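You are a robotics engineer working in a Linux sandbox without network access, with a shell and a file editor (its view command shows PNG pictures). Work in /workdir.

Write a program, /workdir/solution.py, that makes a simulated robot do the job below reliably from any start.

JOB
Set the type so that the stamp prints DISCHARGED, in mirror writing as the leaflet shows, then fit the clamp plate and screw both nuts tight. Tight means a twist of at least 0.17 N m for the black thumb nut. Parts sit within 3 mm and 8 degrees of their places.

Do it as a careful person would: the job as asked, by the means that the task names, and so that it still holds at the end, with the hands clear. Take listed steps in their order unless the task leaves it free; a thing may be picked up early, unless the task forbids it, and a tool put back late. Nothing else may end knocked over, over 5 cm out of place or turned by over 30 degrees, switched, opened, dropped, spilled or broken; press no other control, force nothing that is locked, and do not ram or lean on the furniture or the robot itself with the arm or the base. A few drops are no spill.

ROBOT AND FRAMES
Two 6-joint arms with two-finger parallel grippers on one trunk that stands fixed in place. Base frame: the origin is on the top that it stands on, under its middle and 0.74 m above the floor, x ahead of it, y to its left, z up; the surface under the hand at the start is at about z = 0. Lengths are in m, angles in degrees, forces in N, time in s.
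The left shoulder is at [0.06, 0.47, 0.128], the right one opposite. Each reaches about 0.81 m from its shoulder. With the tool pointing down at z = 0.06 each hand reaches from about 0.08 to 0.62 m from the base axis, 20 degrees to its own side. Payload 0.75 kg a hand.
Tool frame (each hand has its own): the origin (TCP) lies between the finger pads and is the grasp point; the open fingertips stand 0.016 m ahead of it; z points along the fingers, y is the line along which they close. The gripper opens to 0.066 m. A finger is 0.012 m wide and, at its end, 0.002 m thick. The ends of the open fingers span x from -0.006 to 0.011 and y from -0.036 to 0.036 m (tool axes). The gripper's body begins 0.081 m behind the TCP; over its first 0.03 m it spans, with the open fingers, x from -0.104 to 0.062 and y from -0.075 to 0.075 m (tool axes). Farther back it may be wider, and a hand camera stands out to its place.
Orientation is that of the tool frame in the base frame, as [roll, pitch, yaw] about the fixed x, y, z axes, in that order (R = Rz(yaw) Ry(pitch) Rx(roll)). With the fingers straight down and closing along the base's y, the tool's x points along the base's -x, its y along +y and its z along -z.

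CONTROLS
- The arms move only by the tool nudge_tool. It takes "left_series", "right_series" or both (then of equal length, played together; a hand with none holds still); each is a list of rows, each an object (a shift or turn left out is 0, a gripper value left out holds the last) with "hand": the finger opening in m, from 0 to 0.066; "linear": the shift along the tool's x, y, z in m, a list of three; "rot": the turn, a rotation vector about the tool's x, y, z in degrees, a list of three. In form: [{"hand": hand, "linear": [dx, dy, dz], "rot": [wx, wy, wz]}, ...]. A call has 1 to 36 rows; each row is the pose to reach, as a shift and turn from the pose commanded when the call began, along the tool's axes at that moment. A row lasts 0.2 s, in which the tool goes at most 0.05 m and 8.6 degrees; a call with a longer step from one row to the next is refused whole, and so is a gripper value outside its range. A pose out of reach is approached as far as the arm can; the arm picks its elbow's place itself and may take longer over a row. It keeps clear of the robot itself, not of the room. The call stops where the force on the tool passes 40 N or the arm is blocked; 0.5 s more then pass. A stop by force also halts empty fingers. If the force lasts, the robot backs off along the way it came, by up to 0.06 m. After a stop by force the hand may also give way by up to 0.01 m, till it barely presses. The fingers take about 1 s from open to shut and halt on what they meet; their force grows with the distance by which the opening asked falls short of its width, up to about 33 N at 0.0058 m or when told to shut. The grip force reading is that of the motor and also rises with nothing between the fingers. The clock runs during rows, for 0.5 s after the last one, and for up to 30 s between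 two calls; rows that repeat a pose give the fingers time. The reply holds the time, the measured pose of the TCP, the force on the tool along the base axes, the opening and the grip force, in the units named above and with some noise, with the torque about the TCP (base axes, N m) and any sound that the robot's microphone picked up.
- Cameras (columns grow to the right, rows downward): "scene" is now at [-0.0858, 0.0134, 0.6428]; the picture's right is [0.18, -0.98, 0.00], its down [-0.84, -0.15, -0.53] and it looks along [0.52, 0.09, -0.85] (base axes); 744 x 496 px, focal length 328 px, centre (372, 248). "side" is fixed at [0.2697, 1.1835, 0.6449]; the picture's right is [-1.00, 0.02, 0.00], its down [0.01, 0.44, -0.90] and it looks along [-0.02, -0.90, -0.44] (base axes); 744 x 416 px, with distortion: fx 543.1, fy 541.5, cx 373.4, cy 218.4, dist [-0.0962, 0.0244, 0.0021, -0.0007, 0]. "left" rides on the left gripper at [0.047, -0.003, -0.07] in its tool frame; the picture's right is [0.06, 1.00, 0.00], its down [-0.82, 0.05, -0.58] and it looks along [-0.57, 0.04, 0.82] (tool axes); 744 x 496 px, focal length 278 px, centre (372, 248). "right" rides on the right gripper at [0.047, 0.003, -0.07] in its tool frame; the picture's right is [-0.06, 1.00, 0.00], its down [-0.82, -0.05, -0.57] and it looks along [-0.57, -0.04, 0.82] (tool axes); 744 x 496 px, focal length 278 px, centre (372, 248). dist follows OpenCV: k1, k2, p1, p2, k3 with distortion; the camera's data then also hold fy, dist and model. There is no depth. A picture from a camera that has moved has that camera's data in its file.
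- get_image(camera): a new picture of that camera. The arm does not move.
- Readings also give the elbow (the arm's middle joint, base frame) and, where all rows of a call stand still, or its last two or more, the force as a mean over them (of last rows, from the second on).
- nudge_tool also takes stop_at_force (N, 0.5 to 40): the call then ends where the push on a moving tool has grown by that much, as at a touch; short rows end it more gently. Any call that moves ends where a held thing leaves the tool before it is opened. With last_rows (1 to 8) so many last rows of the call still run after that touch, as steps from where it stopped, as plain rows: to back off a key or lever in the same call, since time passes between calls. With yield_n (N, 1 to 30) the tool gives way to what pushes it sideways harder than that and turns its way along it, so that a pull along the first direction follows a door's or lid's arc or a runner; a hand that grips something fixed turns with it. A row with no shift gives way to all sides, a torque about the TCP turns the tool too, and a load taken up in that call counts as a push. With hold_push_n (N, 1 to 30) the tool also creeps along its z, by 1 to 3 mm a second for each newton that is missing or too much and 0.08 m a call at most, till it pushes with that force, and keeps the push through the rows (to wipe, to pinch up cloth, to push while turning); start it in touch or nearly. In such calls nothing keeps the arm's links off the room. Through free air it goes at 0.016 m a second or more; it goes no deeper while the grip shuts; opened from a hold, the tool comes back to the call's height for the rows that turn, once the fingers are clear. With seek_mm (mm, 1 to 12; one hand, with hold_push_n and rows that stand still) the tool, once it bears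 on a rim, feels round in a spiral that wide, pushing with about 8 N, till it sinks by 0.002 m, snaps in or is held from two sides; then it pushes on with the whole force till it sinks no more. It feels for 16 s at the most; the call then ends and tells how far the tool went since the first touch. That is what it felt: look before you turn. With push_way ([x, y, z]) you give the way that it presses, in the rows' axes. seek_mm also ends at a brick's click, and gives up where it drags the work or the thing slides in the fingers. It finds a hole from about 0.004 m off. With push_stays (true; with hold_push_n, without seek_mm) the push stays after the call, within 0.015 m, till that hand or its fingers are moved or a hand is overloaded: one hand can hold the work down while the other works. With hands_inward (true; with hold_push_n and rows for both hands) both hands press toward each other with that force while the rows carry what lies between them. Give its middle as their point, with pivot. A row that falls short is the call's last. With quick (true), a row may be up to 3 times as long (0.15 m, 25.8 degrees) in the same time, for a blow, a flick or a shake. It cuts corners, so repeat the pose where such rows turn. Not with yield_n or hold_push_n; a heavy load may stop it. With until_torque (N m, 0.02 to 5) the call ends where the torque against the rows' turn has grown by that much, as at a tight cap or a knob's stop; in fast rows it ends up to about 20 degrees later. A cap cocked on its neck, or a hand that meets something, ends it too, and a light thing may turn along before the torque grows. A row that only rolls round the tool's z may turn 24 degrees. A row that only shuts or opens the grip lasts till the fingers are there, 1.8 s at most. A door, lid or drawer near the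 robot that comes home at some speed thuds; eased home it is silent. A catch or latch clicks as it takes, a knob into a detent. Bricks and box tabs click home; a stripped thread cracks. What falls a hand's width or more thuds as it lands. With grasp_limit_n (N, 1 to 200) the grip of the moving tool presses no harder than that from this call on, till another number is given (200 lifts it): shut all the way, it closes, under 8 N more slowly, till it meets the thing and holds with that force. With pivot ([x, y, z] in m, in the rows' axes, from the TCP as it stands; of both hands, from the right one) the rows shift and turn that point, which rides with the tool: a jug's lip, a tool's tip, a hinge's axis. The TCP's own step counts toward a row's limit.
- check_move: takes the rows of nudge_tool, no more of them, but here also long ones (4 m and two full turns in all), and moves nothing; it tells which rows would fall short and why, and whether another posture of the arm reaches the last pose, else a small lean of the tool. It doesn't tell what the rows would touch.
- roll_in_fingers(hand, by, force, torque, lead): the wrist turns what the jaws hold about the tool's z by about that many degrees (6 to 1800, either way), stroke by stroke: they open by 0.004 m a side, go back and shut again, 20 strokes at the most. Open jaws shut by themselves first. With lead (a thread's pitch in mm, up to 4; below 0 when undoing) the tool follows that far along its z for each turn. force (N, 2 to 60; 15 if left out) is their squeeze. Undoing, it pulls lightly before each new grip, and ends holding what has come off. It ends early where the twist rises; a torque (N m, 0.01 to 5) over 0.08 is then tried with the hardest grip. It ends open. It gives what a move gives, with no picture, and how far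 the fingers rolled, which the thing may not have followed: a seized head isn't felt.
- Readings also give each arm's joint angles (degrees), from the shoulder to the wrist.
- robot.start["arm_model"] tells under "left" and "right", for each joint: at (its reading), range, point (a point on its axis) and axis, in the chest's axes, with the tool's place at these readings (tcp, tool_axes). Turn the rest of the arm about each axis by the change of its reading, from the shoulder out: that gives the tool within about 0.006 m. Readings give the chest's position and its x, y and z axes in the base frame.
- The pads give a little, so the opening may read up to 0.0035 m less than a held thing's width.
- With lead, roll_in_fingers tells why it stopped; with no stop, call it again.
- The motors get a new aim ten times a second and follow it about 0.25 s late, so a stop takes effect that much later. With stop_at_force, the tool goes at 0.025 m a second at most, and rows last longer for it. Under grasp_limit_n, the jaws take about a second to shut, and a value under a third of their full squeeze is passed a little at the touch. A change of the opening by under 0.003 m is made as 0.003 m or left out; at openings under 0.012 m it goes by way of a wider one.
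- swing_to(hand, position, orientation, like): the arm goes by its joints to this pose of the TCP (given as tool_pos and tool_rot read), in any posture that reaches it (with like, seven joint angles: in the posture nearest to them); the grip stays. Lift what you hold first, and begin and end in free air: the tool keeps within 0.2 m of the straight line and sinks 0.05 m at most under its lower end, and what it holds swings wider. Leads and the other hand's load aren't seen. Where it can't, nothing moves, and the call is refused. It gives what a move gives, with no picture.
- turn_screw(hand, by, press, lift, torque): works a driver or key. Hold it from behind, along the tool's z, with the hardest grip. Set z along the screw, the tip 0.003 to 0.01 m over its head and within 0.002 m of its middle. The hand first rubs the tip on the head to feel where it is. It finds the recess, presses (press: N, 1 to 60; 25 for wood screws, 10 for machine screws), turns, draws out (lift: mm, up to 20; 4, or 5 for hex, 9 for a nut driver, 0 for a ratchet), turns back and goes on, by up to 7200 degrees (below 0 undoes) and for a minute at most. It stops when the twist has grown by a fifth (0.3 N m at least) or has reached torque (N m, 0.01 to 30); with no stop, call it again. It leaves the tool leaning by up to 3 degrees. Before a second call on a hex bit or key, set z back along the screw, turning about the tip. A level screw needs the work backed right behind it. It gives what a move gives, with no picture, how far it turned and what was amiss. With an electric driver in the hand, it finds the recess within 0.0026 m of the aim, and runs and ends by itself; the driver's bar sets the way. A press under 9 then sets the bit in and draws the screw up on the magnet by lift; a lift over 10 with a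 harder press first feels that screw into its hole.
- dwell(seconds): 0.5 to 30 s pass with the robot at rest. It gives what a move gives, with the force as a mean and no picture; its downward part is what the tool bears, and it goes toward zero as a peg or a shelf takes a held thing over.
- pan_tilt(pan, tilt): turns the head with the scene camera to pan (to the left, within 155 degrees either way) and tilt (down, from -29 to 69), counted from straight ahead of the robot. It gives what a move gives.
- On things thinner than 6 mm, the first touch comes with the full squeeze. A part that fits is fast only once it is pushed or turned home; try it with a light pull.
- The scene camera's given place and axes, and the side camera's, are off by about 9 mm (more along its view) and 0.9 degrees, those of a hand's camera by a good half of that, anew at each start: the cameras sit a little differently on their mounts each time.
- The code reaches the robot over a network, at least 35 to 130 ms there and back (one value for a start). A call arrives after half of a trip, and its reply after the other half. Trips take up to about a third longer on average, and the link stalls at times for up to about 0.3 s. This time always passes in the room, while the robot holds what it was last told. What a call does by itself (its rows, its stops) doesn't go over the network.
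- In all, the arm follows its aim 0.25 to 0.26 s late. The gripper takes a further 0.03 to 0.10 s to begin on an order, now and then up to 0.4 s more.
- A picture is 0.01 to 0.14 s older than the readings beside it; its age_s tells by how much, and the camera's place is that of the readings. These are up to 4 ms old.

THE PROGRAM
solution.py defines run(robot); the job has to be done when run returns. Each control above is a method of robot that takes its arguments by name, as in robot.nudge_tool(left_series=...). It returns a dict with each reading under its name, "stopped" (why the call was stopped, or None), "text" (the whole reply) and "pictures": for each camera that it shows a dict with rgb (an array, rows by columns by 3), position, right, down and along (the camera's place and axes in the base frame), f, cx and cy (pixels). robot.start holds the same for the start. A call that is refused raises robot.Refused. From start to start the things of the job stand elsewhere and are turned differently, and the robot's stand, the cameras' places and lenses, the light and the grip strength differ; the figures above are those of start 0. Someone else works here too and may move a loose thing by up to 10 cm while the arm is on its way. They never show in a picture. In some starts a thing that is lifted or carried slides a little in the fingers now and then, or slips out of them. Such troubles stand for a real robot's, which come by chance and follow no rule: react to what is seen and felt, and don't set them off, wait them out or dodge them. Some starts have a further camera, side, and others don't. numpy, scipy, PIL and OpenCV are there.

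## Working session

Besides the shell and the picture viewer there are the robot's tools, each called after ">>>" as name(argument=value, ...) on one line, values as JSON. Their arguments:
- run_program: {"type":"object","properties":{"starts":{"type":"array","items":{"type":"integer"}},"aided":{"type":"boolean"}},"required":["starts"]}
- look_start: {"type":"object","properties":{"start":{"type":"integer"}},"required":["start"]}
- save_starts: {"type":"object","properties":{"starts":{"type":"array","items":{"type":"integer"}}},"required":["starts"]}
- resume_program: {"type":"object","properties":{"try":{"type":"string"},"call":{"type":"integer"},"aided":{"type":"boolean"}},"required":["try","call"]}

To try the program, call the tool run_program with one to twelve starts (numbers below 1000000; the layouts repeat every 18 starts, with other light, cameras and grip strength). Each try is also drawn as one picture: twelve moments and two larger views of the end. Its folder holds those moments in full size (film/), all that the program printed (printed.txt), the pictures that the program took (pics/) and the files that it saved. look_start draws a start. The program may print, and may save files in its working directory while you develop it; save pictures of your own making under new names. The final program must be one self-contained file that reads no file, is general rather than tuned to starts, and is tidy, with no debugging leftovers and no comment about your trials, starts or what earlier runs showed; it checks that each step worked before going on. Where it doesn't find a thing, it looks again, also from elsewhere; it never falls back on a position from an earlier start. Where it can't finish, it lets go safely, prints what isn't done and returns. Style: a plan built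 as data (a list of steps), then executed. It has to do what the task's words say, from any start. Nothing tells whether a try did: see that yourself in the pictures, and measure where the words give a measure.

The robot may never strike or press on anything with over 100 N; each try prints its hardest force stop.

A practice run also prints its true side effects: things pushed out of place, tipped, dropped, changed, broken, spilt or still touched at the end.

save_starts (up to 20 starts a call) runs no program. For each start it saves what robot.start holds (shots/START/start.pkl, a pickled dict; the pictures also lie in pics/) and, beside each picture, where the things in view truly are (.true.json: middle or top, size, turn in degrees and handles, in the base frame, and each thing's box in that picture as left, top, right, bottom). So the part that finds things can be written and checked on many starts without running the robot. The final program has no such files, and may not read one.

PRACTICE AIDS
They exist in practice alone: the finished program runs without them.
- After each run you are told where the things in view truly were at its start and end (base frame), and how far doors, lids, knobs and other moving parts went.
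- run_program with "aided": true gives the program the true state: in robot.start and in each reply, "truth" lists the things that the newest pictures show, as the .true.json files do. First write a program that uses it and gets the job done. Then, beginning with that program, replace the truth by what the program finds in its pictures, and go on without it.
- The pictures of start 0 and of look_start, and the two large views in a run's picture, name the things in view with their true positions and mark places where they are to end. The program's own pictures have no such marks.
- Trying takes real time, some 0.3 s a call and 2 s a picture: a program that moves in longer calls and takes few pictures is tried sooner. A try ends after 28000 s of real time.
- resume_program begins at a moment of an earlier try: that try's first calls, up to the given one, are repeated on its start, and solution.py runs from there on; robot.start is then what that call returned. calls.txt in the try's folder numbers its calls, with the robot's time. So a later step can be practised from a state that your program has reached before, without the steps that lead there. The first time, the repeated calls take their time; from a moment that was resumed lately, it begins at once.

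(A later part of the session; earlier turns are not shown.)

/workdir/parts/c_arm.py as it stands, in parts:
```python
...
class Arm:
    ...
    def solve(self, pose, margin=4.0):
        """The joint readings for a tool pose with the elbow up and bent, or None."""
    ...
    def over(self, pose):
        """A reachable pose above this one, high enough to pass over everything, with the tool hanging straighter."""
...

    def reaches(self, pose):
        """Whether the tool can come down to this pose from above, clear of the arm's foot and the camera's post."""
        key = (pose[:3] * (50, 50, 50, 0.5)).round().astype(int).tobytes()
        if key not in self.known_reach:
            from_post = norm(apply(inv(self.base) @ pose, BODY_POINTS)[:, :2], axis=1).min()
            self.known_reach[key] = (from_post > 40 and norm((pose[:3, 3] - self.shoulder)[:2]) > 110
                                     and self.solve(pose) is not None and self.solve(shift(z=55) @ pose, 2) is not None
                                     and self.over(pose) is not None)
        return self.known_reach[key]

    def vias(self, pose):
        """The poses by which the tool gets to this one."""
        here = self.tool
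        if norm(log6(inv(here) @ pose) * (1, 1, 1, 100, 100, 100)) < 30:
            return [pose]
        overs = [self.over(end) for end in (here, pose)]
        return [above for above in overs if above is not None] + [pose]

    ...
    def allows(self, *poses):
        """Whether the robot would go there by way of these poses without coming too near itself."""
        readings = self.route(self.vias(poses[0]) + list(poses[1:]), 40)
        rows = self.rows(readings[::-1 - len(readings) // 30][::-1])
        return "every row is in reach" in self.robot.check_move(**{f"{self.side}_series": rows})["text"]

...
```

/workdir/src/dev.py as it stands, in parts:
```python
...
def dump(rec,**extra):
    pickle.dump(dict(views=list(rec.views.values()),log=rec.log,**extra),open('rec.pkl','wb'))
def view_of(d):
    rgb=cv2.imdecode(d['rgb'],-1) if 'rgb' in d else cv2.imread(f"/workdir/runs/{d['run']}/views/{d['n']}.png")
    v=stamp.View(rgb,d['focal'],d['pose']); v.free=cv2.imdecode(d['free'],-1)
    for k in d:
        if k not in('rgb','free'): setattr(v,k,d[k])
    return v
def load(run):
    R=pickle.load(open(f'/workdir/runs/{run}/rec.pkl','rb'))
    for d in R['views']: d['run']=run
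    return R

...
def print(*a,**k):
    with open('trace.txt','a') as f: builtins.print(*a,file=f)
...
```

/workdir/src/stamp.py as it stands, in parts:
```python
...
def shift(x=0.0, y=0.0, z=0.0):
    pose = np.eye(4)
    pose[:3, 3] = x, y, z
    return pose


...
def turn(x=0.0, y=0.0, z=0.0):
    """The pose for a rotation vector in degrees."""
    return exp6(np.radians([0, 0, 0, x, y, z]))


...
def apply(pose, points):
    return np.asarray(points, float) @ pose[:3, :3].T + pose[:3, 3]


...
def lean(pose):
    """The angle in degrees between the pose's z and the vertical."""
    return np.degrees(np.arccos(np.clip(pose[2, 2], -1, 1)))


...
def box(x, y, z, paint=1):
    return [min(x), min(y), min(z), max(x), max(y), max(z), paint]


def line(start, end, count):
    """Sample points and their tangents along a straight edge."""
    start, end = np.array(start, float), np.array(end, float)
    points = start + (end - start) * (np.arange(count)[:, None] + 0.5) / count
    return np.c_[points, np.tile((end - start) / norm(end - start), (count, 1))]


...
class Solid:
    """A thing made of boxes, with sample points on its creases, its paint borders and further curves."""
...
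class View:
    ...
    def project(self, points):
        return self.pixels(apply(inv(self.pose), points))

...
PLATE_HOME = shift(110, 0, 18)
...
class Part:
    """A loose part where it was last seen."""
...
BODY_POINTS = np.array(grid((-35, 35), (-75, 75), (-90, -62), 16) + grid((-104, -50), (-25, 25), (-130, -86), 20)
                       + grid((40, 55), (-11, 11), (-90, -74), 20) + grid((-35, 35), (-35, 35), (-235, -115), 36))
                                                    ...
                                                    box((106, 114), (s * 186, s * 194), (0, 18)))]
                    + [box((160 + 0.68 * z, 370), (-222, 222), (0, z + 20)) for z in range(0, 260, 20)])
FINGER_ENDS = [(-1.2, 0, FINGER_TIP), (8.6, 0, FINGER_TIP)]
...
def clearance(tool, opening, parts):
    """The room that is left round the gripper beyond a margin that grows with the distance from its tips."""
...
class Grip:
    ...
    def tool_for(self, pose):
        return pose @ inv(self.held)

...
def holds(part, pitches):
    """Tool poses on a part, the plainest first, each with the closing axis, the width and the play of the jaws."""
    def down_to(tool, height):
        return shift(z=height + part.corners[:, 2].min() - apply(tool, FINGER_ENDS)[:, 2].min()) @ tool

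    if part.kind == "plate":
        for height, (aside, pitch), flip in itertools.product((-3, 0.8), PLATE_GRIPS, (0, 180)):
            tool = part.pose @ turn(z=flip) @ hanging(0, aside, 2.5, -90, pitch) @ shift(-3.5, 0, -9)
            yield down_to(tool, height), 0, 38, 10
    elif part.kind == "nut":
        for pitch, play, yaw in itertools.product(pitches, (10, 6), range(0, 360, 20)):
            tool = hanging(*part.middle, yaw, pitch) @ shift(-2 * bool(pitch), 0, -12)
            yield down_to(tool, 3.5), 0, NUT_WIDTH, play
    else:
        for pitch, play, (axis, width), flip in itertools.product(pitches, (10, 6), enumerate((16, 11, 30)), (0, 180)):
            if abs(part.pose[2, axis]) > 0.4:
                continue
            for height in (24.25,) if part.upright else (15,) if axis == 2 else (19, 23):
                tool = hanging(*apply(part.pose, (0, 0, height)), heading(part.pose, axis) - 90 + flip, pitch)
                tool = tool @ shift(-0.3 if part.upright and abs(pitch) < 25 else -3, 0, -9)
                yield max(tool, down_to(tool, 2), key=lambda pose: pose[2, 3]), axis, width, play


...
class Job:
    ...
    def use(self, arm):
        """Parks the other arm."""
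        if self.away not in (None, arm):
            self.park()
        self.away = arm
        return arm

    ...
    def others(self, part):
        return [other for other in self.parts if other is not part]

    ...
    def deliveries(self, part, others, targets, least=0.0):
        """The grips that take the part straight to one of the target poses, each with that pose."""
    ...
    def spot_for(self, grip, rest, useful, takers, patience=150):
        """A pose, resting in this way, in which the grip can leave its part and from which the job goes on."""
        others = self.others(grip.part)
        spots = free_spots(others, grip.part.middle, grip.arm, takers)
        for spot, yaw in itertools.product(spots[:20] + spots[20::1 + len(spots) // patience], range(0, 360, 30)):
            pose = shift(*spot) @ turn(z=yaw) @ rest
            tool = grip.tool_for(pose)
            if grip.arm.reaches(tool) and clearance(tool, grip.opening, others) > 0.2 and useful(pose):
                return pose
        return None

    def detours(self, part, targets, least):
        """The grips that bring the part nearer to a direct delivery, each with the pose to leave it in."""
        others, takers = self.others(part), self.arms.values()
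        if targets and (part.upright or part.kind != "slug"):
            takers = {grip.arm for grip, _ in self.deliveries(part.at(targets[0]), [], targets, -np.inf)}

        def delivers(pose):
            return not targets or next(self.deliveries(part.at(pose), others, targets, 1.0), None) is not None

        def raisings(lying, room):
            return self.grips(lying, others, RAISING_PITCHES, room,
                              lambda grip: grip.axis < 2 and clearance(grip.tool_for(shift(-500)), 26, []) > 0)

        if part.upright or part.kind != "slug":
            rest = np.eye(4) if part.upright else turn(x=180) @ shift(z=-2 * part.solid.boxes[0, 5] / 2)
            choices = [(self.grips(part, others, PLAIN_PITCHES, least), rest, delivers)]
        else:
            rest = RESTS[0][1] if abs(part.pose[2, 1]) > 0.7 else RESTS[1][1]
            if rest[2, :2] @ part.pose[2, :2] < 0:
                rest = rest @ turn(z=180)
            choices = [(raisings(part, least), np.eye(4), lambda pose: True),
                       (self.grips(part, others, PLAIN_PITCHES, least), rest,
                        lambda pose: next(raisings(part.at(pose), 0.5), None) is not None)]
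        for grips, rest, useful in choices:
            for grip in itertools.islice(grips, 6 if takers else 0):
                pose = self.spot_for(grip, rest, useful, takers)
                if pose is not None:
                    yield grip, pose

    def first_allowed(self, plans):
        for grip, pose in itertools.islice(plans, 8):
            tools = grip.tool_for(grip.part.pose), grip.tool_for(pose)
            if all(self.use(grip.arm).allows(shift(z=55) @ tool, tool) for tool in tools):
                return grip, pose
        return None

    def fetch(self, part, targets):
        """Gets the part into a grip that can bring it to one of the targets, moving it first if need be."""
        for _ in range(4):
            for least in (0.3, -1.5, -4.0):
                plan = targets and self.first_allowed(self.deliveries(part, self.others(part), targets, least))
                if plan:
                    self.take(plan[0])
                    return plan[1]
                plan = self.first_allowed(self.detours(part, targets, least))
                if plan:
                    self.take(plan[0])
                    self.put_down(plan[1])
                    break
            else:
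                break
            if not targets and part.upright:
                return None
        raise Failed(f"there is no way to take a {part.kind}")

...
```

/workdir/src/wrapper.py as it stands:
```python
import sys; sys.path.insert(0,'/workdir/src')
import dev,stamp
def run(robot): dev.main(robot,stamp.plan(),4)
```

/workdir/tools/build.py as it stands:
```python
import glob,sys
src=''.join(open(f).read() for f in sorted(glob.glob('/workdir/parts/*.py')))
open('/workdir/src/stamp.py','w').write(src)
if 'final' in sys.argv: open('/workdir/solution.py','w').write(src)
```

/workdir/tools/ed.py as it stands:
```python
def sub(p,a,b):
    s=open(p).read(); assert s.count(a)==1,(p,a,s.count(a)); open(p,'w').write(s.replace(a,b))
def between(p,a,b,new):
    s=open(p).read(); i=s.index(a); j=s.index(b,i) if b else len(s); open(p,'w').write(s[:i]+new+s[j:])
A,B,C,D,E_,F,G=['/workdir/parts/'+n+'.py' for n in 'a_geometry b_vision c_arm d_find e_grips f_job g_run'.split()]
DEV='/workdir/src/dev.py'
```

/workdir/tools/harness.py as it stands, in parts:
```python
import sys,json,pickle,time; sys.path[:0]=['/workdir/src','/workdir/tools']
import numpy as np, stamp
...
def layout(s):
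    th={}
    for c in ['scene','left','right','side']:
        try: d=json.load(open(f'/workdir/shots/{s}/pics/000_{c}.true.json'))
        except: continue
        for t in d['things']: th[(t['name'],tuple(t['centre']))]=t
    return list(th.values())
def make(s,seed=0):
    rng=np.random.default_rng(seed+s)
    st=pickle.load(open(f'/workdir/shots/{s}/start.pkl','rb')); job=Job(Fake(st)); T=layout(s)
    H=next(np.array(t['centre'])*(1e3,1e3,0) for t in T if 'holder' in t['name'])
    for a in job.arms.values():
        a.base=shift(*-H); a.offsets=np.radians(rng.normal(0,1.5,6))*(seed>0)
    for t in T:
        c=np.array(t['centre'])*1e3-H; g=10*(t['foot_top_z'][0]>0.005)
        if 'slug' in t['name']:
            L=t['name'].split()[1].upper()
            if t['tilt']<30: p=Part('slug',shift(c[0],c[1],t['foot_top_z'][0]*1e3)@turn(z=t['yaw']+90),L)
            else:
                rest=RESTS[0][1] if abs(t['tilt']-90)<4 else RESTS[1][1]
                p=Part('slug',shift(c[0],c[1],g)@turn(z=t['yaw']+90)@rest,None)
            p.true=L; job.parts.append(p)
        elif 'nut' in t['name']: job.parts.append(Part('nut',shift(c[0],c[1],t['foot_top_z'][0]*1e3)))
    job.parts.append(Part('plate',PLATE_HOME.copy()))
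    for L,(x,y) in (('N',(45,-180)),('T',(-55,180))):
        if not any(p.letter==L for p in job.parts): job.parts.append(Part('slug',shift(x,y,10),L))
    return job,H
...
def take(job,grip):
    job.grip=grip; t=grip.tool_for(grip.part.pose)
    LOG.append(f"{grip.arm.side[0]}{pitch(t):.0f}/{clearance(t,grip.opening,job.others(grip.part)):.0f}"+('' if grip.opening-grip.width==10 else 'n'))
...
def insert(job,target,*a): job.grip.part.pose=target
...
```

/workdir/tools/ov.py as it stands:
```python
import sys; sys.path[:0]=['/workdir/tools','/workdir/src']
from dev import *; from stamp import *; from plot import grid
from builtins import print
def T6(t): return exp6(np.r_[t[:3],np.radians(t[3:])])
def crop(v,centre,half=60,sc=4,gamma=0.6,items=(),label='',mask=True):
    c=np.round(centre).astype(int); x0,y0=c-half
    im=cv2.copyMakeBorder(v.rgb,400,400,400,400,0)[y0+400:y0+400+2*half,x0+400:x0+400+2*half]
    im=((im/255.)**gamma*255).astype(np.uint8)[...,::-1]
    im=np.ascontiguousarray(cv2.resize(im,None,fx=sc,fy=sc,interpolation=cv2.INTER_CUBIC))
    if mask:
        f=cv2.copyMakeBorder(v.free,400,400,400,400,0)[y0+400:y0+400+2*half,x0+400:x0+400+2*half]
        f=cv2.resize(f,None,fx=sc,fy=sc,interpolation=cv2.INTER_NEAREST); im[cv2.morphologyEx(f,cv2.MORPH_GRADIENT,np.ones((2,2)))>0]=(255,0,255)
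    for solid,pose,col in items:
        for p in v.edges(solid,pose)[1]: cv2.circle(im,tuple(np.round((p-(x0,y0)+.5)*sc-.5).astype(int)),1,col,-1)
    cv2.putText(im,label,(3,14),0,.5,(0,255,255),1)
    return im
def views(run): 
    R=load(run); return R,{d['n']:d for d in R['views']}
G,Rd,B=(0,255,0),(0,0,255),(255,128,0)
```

>>> run_program(starts=[0,5,7])

```text
start 0: the program ran to its end; ended at 45 s after 334 calls; force stops 0; side effects: none; picture: runs/020_start0/film.png
truly, at the start (base frame, m): letter d slug middle [0.355, -0.239, 0.025], turned 127.0 degrees; letter i slug middle [0.2, 0.381, 0.006], turned -85.0 degrees; letter s slug middle [0.183, -0.283, 0.025], turned -138.0 degrees; letter c slug middle [0.404, 0.284, 0.025], turned 98.0 degrees; letter h slug middle [0.345, 0.239, 0.025], turned 152.0 degrees; letter a slug middle [0.279, -0.251, 0.025], turned -109.0 degrees; letter r slug middle [0.404, 0.333, 0.025], turned -109.0 degrees; letter g slug middle [0.205, 0.008, 0.025], turned 62.0 degrees; letter e slug middle [0.352, 0.288, 0.025], turned -56.0 degrees; letter d slug middle [0.415, -0.291, 0.025], turned 41.0 degrees; brass clamp plate middle [0.395, 0.025, 0.021], turned -90.0 degrees; black thumb nut middle [0.292, 0.167, 0.016], turned -3.0 degrees; black thumb nut middle [0.247, -0.114, 0.016], turned -168.0 degrees; stamp holder middle [0.285, 0.025, 0.053], turned -90.0 degrees; letter n slug middle [0.33, -0.155, 0.025], turned -90.0 degrees; stamp board middle [0.305, 0.025, 0.032], turned -90.0 degrees
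truly, at the end (base frame, m): letter d slug middle [0.355, -0.239, 0.025], turned 127.0 degrees; letter i slug middle [0.2, 0.381, 0.006], turned -85.0 degrees; letter s slug middle [0.183, -0.283, 0.025], turned -138.0 degrees; letter c slug middle [0.404, 0.284, 0.025], turned 98.0 degrees; letter h slug middle [0.345, 0.239, 0.025], turned 152.0 degrees; letter a slug middle [0.279, -0.251, 0.025], turned -109.0 degrees; letter r slug middle [0.404, 0.333, 0.025], turned -109.0 degrees; letter g slug middle [0.205, 0.008, 0.025], turned 62.0 degrees; letter e slug middle [0.352, 0.288, 0.025], turned -56.0 degrees; letter d slug middle [0.415, -0.291, 0.025], turned 41.0 degrees; brass clamp plate middle [0.395, 0.025, 0.021], turned -90.0 degrees; black thumb nut middle [0.292, 0.167, 0.016], turned -3.0 degrees; black thumb nut middle [0.247, -0.114, 0.016], turned -168.0 degrees; letter t slug middle [0.23, 0.205, 0.025], turned -90.0 degrees; letter n slug middle [0.33, -0.155, 0.025], turned -90.0 degrees

start 5: the program ran to its end; ended at 56 s after 334 calls; force stops 0; side effects: none; picture: runs/020_start5/film.png
truly, at the start (base frame, m): letter d slug middle [0.147, -0.291, 0.025], turned 88.0 degrees; letter i slug middle [0.175, 0.247, 0.025], turned 101.0 degrees; letter s slug middle [0.33, -0.307, 0.025], turned 36.0 degrees; letter c slug middle [0.163, 0.289, 0.025], turned 134.0 degrees; letter h slug middle [0.145, 0.113, 0.025], turned 138.0 degrees; letter a slug middle [0.245, -0.383, 0.006], turned 135.0 degrees; letter r slug middle [0.102, 0.258, 0.025], turned 29.0 degrees; letter g slug middle [0.125, -0.046, 0.025], turned -43.0 degrees; letter e slug middle [0.305, 0.286, 0.025], turned -80.0 degrees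; letter d slug middle [0.282, -0.308, 0.025], turned 109.0 degrees; brass clamp plate middle [0.295, -0.025, 0.021], turned -90.0 degrees; black thumb nut middle [0.254, 0.186, 0.016], turned 16.0 degrees; black thumb nut middle [0.3, -0.215, 0.016], turned -90.0 degrees; stamp holder middle [0.185, -0.025, 0.053], turned -90.0 degrees; stamp leaflet middle [0.445, -0.025, 0.133], turned -90.0 degrees; stamp board middle [0.205, -0.025, 0.032], turned -90.0 degrees
truly, at the end (base frame, m): letter d slug middle [0.147, -0.291, 0.025], turned 88.0 degrees; letter i slug middle [0.175, 0.247, 0.025], turned 101.0 degrees; letter s slug middle [0.33, -0.307, 0.025], turned 36.0 degrees; letter c slug middle [0.163, 0.289, 0.025], turned 134.0 degrees; letter h slug middle [0.145, 0.113, 0.025], turned 138.0 degrees; letter a slug middle [0.245, -0.383, 0.006], turned 135.0 degrees; letter r slug middle [0.102, 0.258, 0.025], turned 29.0 degrees; letter g slug middle [0.125, -0.046, 0.025], turned -43.0 degrees; letter e slug middle [0.305, 0.286, 0.025], turned -80.0 degrees; letter d slug middle [0.282, -0.308, 0.025], turned 109.0 degrees; brass clamp plate middle [0.295, -0.025, 0.021], turned -90.0 degrees; black thumb nut middle [0.254, 0.186, 0.016], turned 16.0 degrees; black thumb nut middle [0.3, -0.215, 0.016], turned -90.0 degrees; letter n slug middle [0.23, -0.205, 0.025], turned -90.0 degrees; letter t slug middle [0.13, 0.155, 0.025], turned -90.0 degrees

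start 7: the program ran to its end; ended at 81 s after 334 calls; force stops 0; side effects: none; picture: runs/020_start7/film.png
truly, at the start (base frame, m): letter d slug middle [0.152, -0.334, 0.006], turned 127.0 degrees; letter i slug middle [0.306, 0.326, 0.025], turned 24.0 degrees; letter s slug middle [0.288, -0.261, 0.025], turned -102.0 degrees; letter c slug middle [0.18, 0.286, 0.025], turned -158.0 degrees; letter h slug middle [0.124, 0.026, 0.025], turned 77.0 degrees; letter a slug middle [0.094, -0.286, 0.025], turned -128.0 degrees; letter r slug middle [0.265, 0.294, 0.025], turned -56.0 degrees; letter g slug middle [0.115, -0.06, 0.025], turned -100.0 degrees; letter e slug middle [0.227, 0.345, 0.025], turned -167.0 degrees; letter d slug middle [0.093, -0.24, 0.025], turned -109.0 degrees; brass clamp plate middle [0.295, 0.025, 0.021], turned -90.0 degrees; black thumb nut middle [0.176, 0.214, 0.016], turned -161.0 degrees; black thumb nut middle [0.139, -0.121, 0.016], turned 179.0 degrees; stamp leaflet middle [0.445, 0.025, 0.133], turned -90.0 degrees; letter n slug middle [0.23, -0.155, 0.025], turned -90.0 degrees; stamp holder middle [0.185, 0.025, 0.053], turned -90.0 degrees
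truly, at the end (base frame, m): letter d slug middle [0.152, -0.334, 0.006], turned 127.0 degrees; letter i slug middle [0.306, 0.326, 0.025], turned 24.0 degrees; letter s slug middle [0.288, -0.261, 0.025], turned -102.0 degrees; letter c slug middle [0.18, 0.286, 0.025], turned -158.0 degrees; letter h slug middle [0.124, 0.026, 0.025], turned 77.0 degrees; letter a slug middle [0.094, -0.286, 0.025], turned -128.0 degrees; letter r slug middle [0.265, 0.294, 0.025], turned -56.0 degrees; letter g slug middle [0.115, -0.06, 0.025], turned -100.0 degrees; letter e slug middle [0.227, 0.345, 0.025], turned -167.0 degrees; letter d slug middle [0.093, -0.24, 0.025], turned -109.0 degrees; brass clamp plate middle [0.295, 0.025, 0.021], turned -90.0 degrees; black thumb nut middle [0.176, 0.214, 0.016], turned -161.0 degrees; black thumb nut middle [0.139, -0.121, 0.016], turned 179.0 degrees; letter n slug middle [0.23, -0.155, 0.025], turned -90.0 degrees; letter t slug middle [0.13, 0.205, 0.025], turned -90.0 degrees
```

```bash
cd /workdir && cp src/wrapper.py solution.py; cat > /tmp/p1.py <<'EOF'
import sys,re,collections; sys.path[:0]=['/workdir/tools','/workdir/src']
import pickle,numpy as np
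from stamp import *
Dt=sum((pickle.load(open(f'runs/020_start{s}/probe.pkl','rb')) for s in (0,5,7)),[])
print(len(Dt),collections.Counter(re.sub(r'[-\d.]+','',(re.search(r'\(row \d+: ([^;]*)',d[3]) or [0,'ok'])[1]) for d in Dt))
import matplotlib; matplotlib.use('Agg')
EOF
python /tmp/p1.py 2>&1 | tail -3; cat >> /tmp/p1.py <<'EOF'
EOF
sed -i '$d' /tmp/p1.py; cat >> /tmp/p1.py <<'EOF'
from scipy.optimize import differential_evolution as de
X=[]
for side,p,q,t,path in Dt:
    sg=1 if side=='left' else -1
    ok='every row' in t
    if not ok and "body" not in t: continue
    X.append((sg,np.array([x for x in path if x[2,3]<152][-6:]),ok,p,t))
near=[x for x in X if norm(x[3][:2,3]-(60,470*x[0]))<251]; post=[x for x in X if norm(x[3][:2,3]-(60,470*x[0]))>=251]
for name,S in (('base',near),('post',post)):
    v=[]
    for sg,path,ok,p,t in S:
        c=(60,470*sg) if name=='base' else (0,0)
        P=np.vstack([apply(T,BODY_POINTS) for T in path[-1:]])
        Pp=np.vstack([apply(T,BODY_POINTS) for T in path])
        v.append((norm(P[:,:2]-c,axis=1).min(),norm(Pp[:,:2]-c,axis=1).min(),ok))
    v=np.array(v); print(name,len(v))
    for k in (0,1):
        print(' '.join(f"{a}:{int(v[(v[:,k]>=a)&(v[:,k]<a+10),2].sum())}/{((v[:,k]>=a)&(v[:,k]<a+10)).sum()}" for a in range(0,170,10)))
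pickle.dump(near,open('/tmp/near.pkl','wb'))
EOF
python /tmp/p1.py
```

```text
    import matplotlib; matplotlib.use('Agg')
    ^^^^^^^^^^^^^^^^^
ModuleNotFoundError: No module named 'matplotlib'
990 Counter({'ok': 633, "the arm would meet the robot's body": 357})
base 660
0:0/6 10:0/10 20:0/17 30:1/19 40:4/31 50:1/34 60:5/43 70:8/43 80:7/51 90:16/52 100:35/46 110:47/52 120:41/43 130:38/39 140:44/44 150:32/32 160:30/30
0:0/6 10:0/10 20:0/17 30:1/19 40:4/34 50:1/35 60:5/51 70:9/48 80:12/55 90:21/53 100:45/52 110:46/47 120:41/41 130:39/39 140:45/45 150:36/36 160:38/38
post 330
0:1/38 10:4/26 20:7/15 30:15/17 40:22/25 50:20/20 60:28/30 70:22/22 80:26/26 90:26/26 100:14/14 110:14/14 120:17/17 130:13/13 140:9/9 150:5/5 160:3/3
0:4/43 10:4/26 20:8/17 30:20/22 40:26/28 50:23/23 60:26/26 70:19/19 80:28/28 90:27/27 100:15/15 110:15/15 120:16/16 130:12/12 140:8/8 150:1/1 160:3/3
```

```bash
cd /workdir && cat > /tmp/p2.py <<'EOF'
import sys; sys.path[:0]=['/workdir/tools','/workdir/src']
import pickle,numpy as np
from stamp import *
near=pickle.load(open('/tmp/near.pkl','rb')); ok=np.array([x[2] for x in near])
P=[np.vstack([apply(T,BODY_POINTS) for T in x[1][-3:]])-(60,470*x[0],0) for x in near]
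for h in (60,90,110,130,150,180,220,400):
  for sl in (0.5,1,2):
    d=np.array([np.hypot(norm(p[:,:2],axis=1),sl*np.maximum(p[:,2]-h,0)).min() for p in P])
    e=[(((d>R)!=ok).sum(),R) for R in range(60,160,2)]
    print(h,sl,min(e),end=' | ')
  print()
# wrist radius as 2nd feature
d=np.array([np.hypot(norm(p[:,:2],axis=1),np.maximum(p[:,2]-130,0)).min() for p in P])
for x,dd in zip(near,d):
    if (dd>108 and not x[2]): 
        T=x[3]; print('refused',round(dd),round(norm(T[:2,3]-(60,470*x[0]))),round(180-lean(T)),round(norm((T[:3,3]-200*T[:3,2])[:2]-(60,470*x[0]))),x[4][28:90])
EOF
python /tmp/p2.py
```

```text
60 0.5 (np.int64(54), 102) | 60 1 (np.int64(43), 104) | 60 2 (np.int64(54), 112) | 
90 0.5 (np.int64(56), 100) | 90 1 (np.int64(51), 100) | 90 2 (np.int64(41), 100) | 
110 0.5 (np.int64(56), 100) | 110 1 (np.int64(59), 100) | 110 2 (np.int64(55), 100) | 
130 0.5 (np.int64(56), 100) | 130 1 (np.int64(58), 100) | 130 2 (np.int64(58), 100) | 
150 0.5 (np.int64(58), 100) | 150 1 (np.int64(56), 100) | 150 2 (np.int64(59), 100) | 
180 0.5 (np.int64(60), 100) | 180 1 (np.int64(58), 100) | 180 2 (np.int64(57), 100) | 
220 0.5 (np.int64(59), 100) | 220 1 (np.int64(59), 100) | 220 2 (np.int64(60), 100) | 
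400 0.5 (np.int64(59), 100) | 400 1 (np.int64(59), 100) | 400 2 (np.int64(59), 100) | 
refused 112 141 20 204  row 9, 10, 11 (row 9: the arm would meet the robot's body; sh
refused 129 144 33 245 row 14, 15, 16 (row 14: the arm would meet the robot's body; s
refused 115 134 33 232 row 24, 25, 26, 27 (row 24: the arm would meet the robot's bod
refused 119 125 33 234  row 15, 16, 17 (row 15: the arm would meet the robot's body; 
refused 116 150 40 256  row 19, 20 (row 19: the arm would meet the robot's body; shor
refused 123 146 52 279 row 20, 21, 22 (row 20: the arm would meet the robot's body; s
refused 121 142 52 277  row 25, 26, 27 (row 25: the arm would meet the robot's body; 
```

```bash
cd /workdir && cat > /tmp/e8.py <<'EOF'
import sys; sys.path.insert(0,'/workdir/tools')
from ed import *
between(C,'    def reaches(self, pose):','    def vias(self',
'''    def clear_of_robot(self, pose):
        """Whether the gripper keeps its distance from the arm's own foot and from the scene camera's post."""
        body = apply(inv(self.base) @ pose, BODY_POINTS)
        from_foot = np.hypot(norm((body - self.pivots[1])[:, :2], axis=1), 2 * np.maximum(body[:, 2] - 90, 0))
        return (from_foot.min() > 94 and norm(body[:, :2], axis=1).min() > 40
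                and norm((pose[:3, 3] - self.shoulder)[:2]) > 125)

    def reaches(self, pose):
        """Whether the tool can come down to this pose from above."""
        key = (pose[:3] * (50, 50, 50, 0.5)).round().astype(int).tobytes()
        if key not in self.known_reach:
            self.known_reach[key] = (self.clear_of_robot(pose) and self.solve(pose) is not None
                                     and self.solve(shift(z=55) @ pose, 2) is not None and self.over(pose) is not None)
        return self.known_reach[key]

''')
sub(F,'''            for grip in itertools.islice(grips, 6 if takers else 0):
                pose = self.spot_for(grip, rest, useful, takers)
                if pose is not None:
                    yield grip, pose

    def first_allowed(self, plans):
        for grip, pose in itertools.islice(plans, 8):
            tools = grip.tool_for(grip.part.pose), grip.tool_for(pose)
            if all(self.use(grip.arm).allows(shift(z=55) @ tool, tool) for tool in tools):
                return grip, pose
        return None
''','''            for grip in itertools.islice((grip for grip in grips if self.allowed(grip, part.pose)), 6 if takers else 0):
                pose = self.spot_for(grip, rest, useful, takers)
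                if pose is not None:
                    yield grip, pose

    def allowed(self, grip, pose):
        """Whether the robot would bring the grip to where it has its part in this pose."""
        tool = grip.tool_for(pose)
        return self.use(grip.arm).allows(shift(z=55) @ tool, tool)
''')
sub(F,'''            if grip.arm.reaches(tool) and clearance(tool, grip.opening, others) > 0.2 and useful(pose):
                return pose''','''            if (grip.arm.reaches(tool) and clearance(tool, grip.opening, others) > 0.2 and useful(pose)
                    and self.allowed(grip, pose)):
                return pose''')
sub(F,'''                plan = targets and self.first_allowed(self.deliveries(part, self.others(part), targets, least))
                if plan:
                    self.take(plan[0])
                    return plan[1]
                plan = self.first_allowed(self.detours(part, targets, least))
                if plan:
''','''                for grip, target in self.deliveries(part, self.others(part), targets, least):
                    if self.allowed(grip, part.pose) and self.allowed(grip, target):
                        self.take(grip)
                        return target
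                plan = next(self.detours(part, targets, least), None)
                if plan:
''')
sub('/workdir/tools/harness.py',"turn(z=t['yaw']+90)@rest","turn(z=t['yaw']+90+180*(seed%2))@rest")
EOF
python /tmp/e8.py && python tools/build.py; export OMP_NUM_THREADS=1
(timeout 280 python tools/harness.py 0 > /tmp/h1.txt 2>&1 &) ; timeout 280 python tools/harness.py 1 > /tmp/h2.txt 2>&1; while pgrep -f harness.py >/dev/null; do sleep 2; done; cat /tmp/h1.txt /tmp/h2.txt | python -c "
import sys,re
for l in sys.stdin:
    print(l[:3],' '.join(w for w in l.split() if re.search(r'FAIL|/-|\(\d+s|\^|Error',w)),l.split('|')[-1].strip())"
```

```text
 0  I:l33/1^l0/27 15 picks 2s
 1  I:l33/1^l0/2>l33/1^r0/6 A:r33/1^r0/16 18 picks 1s
 2  H:r0/-2>r0/25 15 picks 1s
 3   14 picks 1s
 4  S:l0/1>l33/1^r33/1^r33/1^r10/27 21 picks 3s
 5  A:r33/1^r0/27 15 picks 1s
 6  R:l28/-1n^l0/7 15 picks 1s
 7  D:r33/1^r10/22 16 picks 1s
 8  I:l10/1>l52/1^l10/21 C:l33/1^l0/27 D:r33/-4^r0/4 17 picks 1s
 9   13 picks 1s
10  A:r33/1^r0/24 16 picks 2s
11  E:l0/1>l46/1^l0/27 D:r33/1^r0/27 16 picks 1s
12  A:r0/1>r46/0^r0/27 17 picks 2s
13  S:l0/0>l33/1^r46/1n^r0/22 17 picks 1s
14  S:r0/1>r33/1^r0/16 16 picks 1s
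15  E:l33/1^l0/27 14 picks 0s
16  C:l46/1n^l0/27 14 picks 1s
17  E:l33/1^l0/27 15 picks 1s
 0  I:l0/1n>l46/1^l0/27 16 picks 2s
 1  I:l0/1>l46/1^l33/1^r0/6 A:r0/1>r33/1^r0/16 19 picks 1s
 2  H:r0/-2>r0/25 15 picks 1s
 3   14 picks 1s
 4  S:l33/1^r33/1^r52/1^r10/26 20 picks 3s
 5  A:r33/1^r0/27 15 picks 1s
 6  R:l10/1>l33/1^l0/11 16 picks 1s
 7  D:r0/1>r33/1^r10/22 17 picks 1s
 8  I:l0/1>l46/0^l10/20 C:l33/1^l0/27 D:FAIL(there 15 picks 1s
 9   13 picks 1s
10  A:r0/1>r33/1^r0/24 17 picks 2s
11  E:l30/-1n>l46/1^l0/27 D:r33/1^r0/27 16 picks 1s
12  A:r33/1^r0/26 16 picks 2s
13  S:l33/1^r33/1^r0/23 16 picks 1s
14  S:r33/1^r0/16 15 picks 1s
15  E:l33/1^l0/27 14 picks 0s
16  C:l33/1^l0/27 14 picks 1s
17  E:l33/1^l0/27 15 picks 1s
```

```bash
cd /workdir && export OMP_NUM_THREADS=1; python - <<'EOF'
import sys; sys.path[:0]=['/workdir/tools','/workdir/src']
from harness import *
for t in layout(8):
    if 'slug' in t['name'] or 'nut' in t['name']: print(t['name'],(np.array(t['centre'])*1e3-(235,-25,0)).round(),t['yaw'],t['tilt'])
for seed in (0,1):
  job,H=make(8,seed)
  p=[p for p in job.parts if getattr(p,'true','')=='D' and not p.upright][0]
  for oth in (job.others(p),[Part('plate',PLATE_HOME)],[]):
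    out=[]
    for pitch in (0,-10,10,-20,20,-30,30,-40,40,33,-52):
        c=[(round(float(clearance(t,w+pl,oth)),1),ax,pl) for t,ax,w,pl in holds(p,[pitch]) if any(a.reaches(t) for a in job.arms.values())]
        if c: out.append((pitch,max(c)))
    print(out)
EOF
```

```text
letter d slug [ 171. -228.   10.] 163.0 99
letter i slug [  9. 350.   6.] -59.0 90
letter s slug [  87. -253.   25.] -165.0 0
letter c slug [-58. 321.  16.] -104.0 90
letter h slug [ 26. 150.  25.] -104.0 0
letter a slug [ 118. -268.   25.] 24.0 0
letter r slug [105. 254.  25.] 34.0 0
letter g slug [ 101. -135.   25.] -124.0 0
letter e slug [ 14. 226.  25.] -34.0 0
letter d slug [  -6. -247.   25.] -91.0 0
black thumb nut [-76. 115.  16.] -117.0 0
black thumb nut [62.  2. 16.] -153.0 0
letter t slug [-55. 180.  25.] -90.0 0
letter n slug [  45. -180.   25.] -90.0 0
[(0, (-7.6, 1, 10)), (-10, (-1.7, 1, 6)), (10, (-1.6, 1, 10)), (-20, (-2.1, 1, 6)), (20, (-2.0, 1, 6)), (-30, (-2.0, 1, 6)), (30, (-3.8, 1, 10)), (-40, (-4.9, 1, 10)), (40, (-5.5, 1, 10)), (33, (-6.2, 1, 10)), (-52, (-5.3, 1, 10))]
[(0, (-7.6, 1, 10)), (-10, (-1.7, 1, 6)), (10, (-1.6, 1, 10)), (-20, (-2.1, 1, 6)), (20, (-2.0, 1, 6)), (-30, (-2.0, 1, 6)), (30, (-2.0, 1, 6)), (-40, (-1.9, 1, 6)), (40, (-2.6, 1, 6)), (33, (-1.9, 1, 6)), (-52, (-3.5, 1, 10))]
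[(0, (-7.6, 1, 10)), (-10, (-1.7, 1, 6)), (10, (-1.6, 1, 10)), (-20, (-2.1, 1, 6)), (20, (-2.0, 1, 6)), (-30, (-2.0, 1, 6)), (30, (-2.0, 1, 6)), (-40, (-1.9, 1, 6)), (40, (-2.6, 1, 6)), (33, (-1.9, 1, 6)), (-52, (-3.5, 1, 10))]
[(0, (-16.4, 1, 10)), (-10, (-12.5, 1, 10)), (10, (-8.0, 1, 10)), (-20, (-5.5, 1, 10)), (20, (-5.6, 1, 10)), (-30, (-5.4, 1, 10)), (30, (-5.7, 1, 10)), (-40, (-5.5, 1, 10)), (40, (-5.8, 1, 10)), (33, (-5.8, 1, 10)), (-52, (-7.5, 1, 10))]
[(0, (-16.4, 1, 10)), (-10, (-12.5, 1, 10)), (10, (-8.0, 1, 10)), (-20, (-5.5, 1, 10)), (20, (-5.6, 1, 10)), (-30, (-5.4, 1, 10)), (30, (-5.7, 1, 10)), (-40, (-5.5, 1, 10)), (40, (-5.8, 1, 10)), (33, (-5.8, 1, 10)), (-52, (-5.6, 1, 10))]
[(0, (-16.4, 1, 10)), (-10, (-12.5, 1, 10)), (10, (-8.0, 1, 10)), (-20, (-5.5, 1, 10)), (20, (-5.6, 1, 10)), (-30, (-5.4, 1, 10)), (30, (-5.7, 1, 10)), (-40, (-5.5, 1, 10)), (40, (-5.8, 1, 10)), (33, (-5.8, 1, 10)), (-52, (-5.6, 1, 10))]
```

```bash
cd /workdir && export OMP_NUM_THREADS=1; python - <<'EOF'
import sys; sys.path[:0]=['/workdir/tools','/workdir/src']
from ov import *
R,V=views('012_start8')
ims=[]
LEAF=Solid([],[line((163.5,-210,0),(163.5,210,0),100),line((163.5,-210,0),(356.5,-210,265),100),line((163.5,210,0),(356.5,210,265),100)])
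for n,d in V.items():
    p=d['pose'][:3,3]
    if d['side']=='right' and -420<p[1]<-150 and 'score' in d:
        v=view_of(d); c=v.project(np.array([171,-228,10.]))
        if 0<c[0]<744 and 0<c[1]<496: ims.append(crop(v,c,90,2.5,0.8,[(LEAF,np.eye(4),G)],f'{n} {p.round()}',False))
cv2.imwrite('/tmp/o.png',np.hstack(ims[:3]))
EOF
```

```text
(no output)
```

View /tmp/o.png

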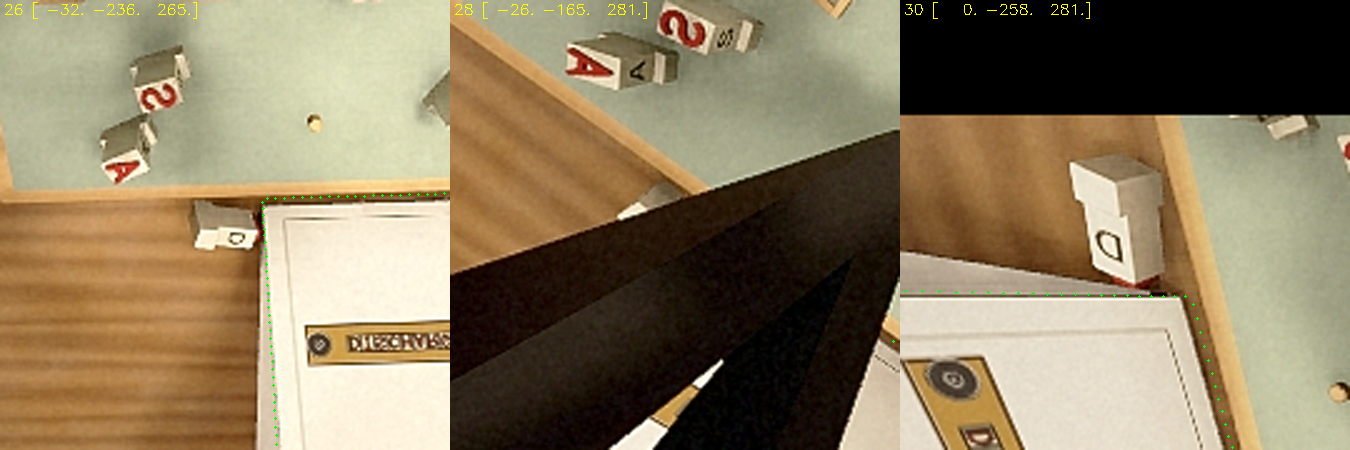

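```bash
cd /workdir && cat > /tmp/e9.py <<'EOF'
import sys; sys.path.insert(0,'/workdir/tools')
from ed import *
sub(E_,"[box((160 + 0.68 * z, 370), (-222, 222), (0, z + 20)) for z in range(0, 260, 20)]","[box((163 + 0.68 * z, 370), (-213, 213), (0, z + 13)) for z in range(0, 270, 13)]")
sub(E_,"else (15,) if axis == 2 else (19, 23):","else ((19, 23, 15), (19, 23, 15, 10), (15,))[axis]:")
EOF
python /tmp/e9.py && python tools/build.py; export OMP_NUM_THREADS=1; for k in 0 1 2 3; do python tools/harness.py $k 8; done; cp src/wrapper.py solution.py
```

```text
 8 [235. -25.] D:r0/27 I:l0/1>l52/1^l10/21 S:r0/7 C:l33/1^l0/27 H:l0/13 A:r0/22 R:l0/27 G:r10/10 E:l0/27 D:r20/1n>r52/1^r0/19 P:r0/4 n:r0/2R n:l0/2L  | 18 picks 2s
 8 [235. -25.] D:r0/27 I:l46/1^l10/20 S:r0/7 C:l33/1^l0/27 H:l0/13 A:r0/22 R:l0/27 G:r0/10 E:l0/27 D:r10/-1>r52/1^r0/19 P:r0/4 n:r0/2R n:l0/2L  | 17 picks 2s
 8 [235. -25.] D:r0/27 I:l0/1>l52/1^l10/21 S:r0/7 C:l33/1^l0/27 H:l0/13 A:r0/22 R:l0/27 G:r15/10 E:l0/27 D:r20/1n>r52/1^r0/19 P:r0/4 n:r0/2R n:l0/2L  | 18 picks 2s
 8 [235. -25.] D:r0/27 I:l46/1^l10/20 S:r0/7 C:l33/1^l0/27 H:l0/13 A:r0/22 R:l0/27 G:r10/10 E:l0/27 D:r10/-1>r52/1^r0/19 P:r0/4 n:r0/2R n:l0/2L  | 17 picks 2s
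```

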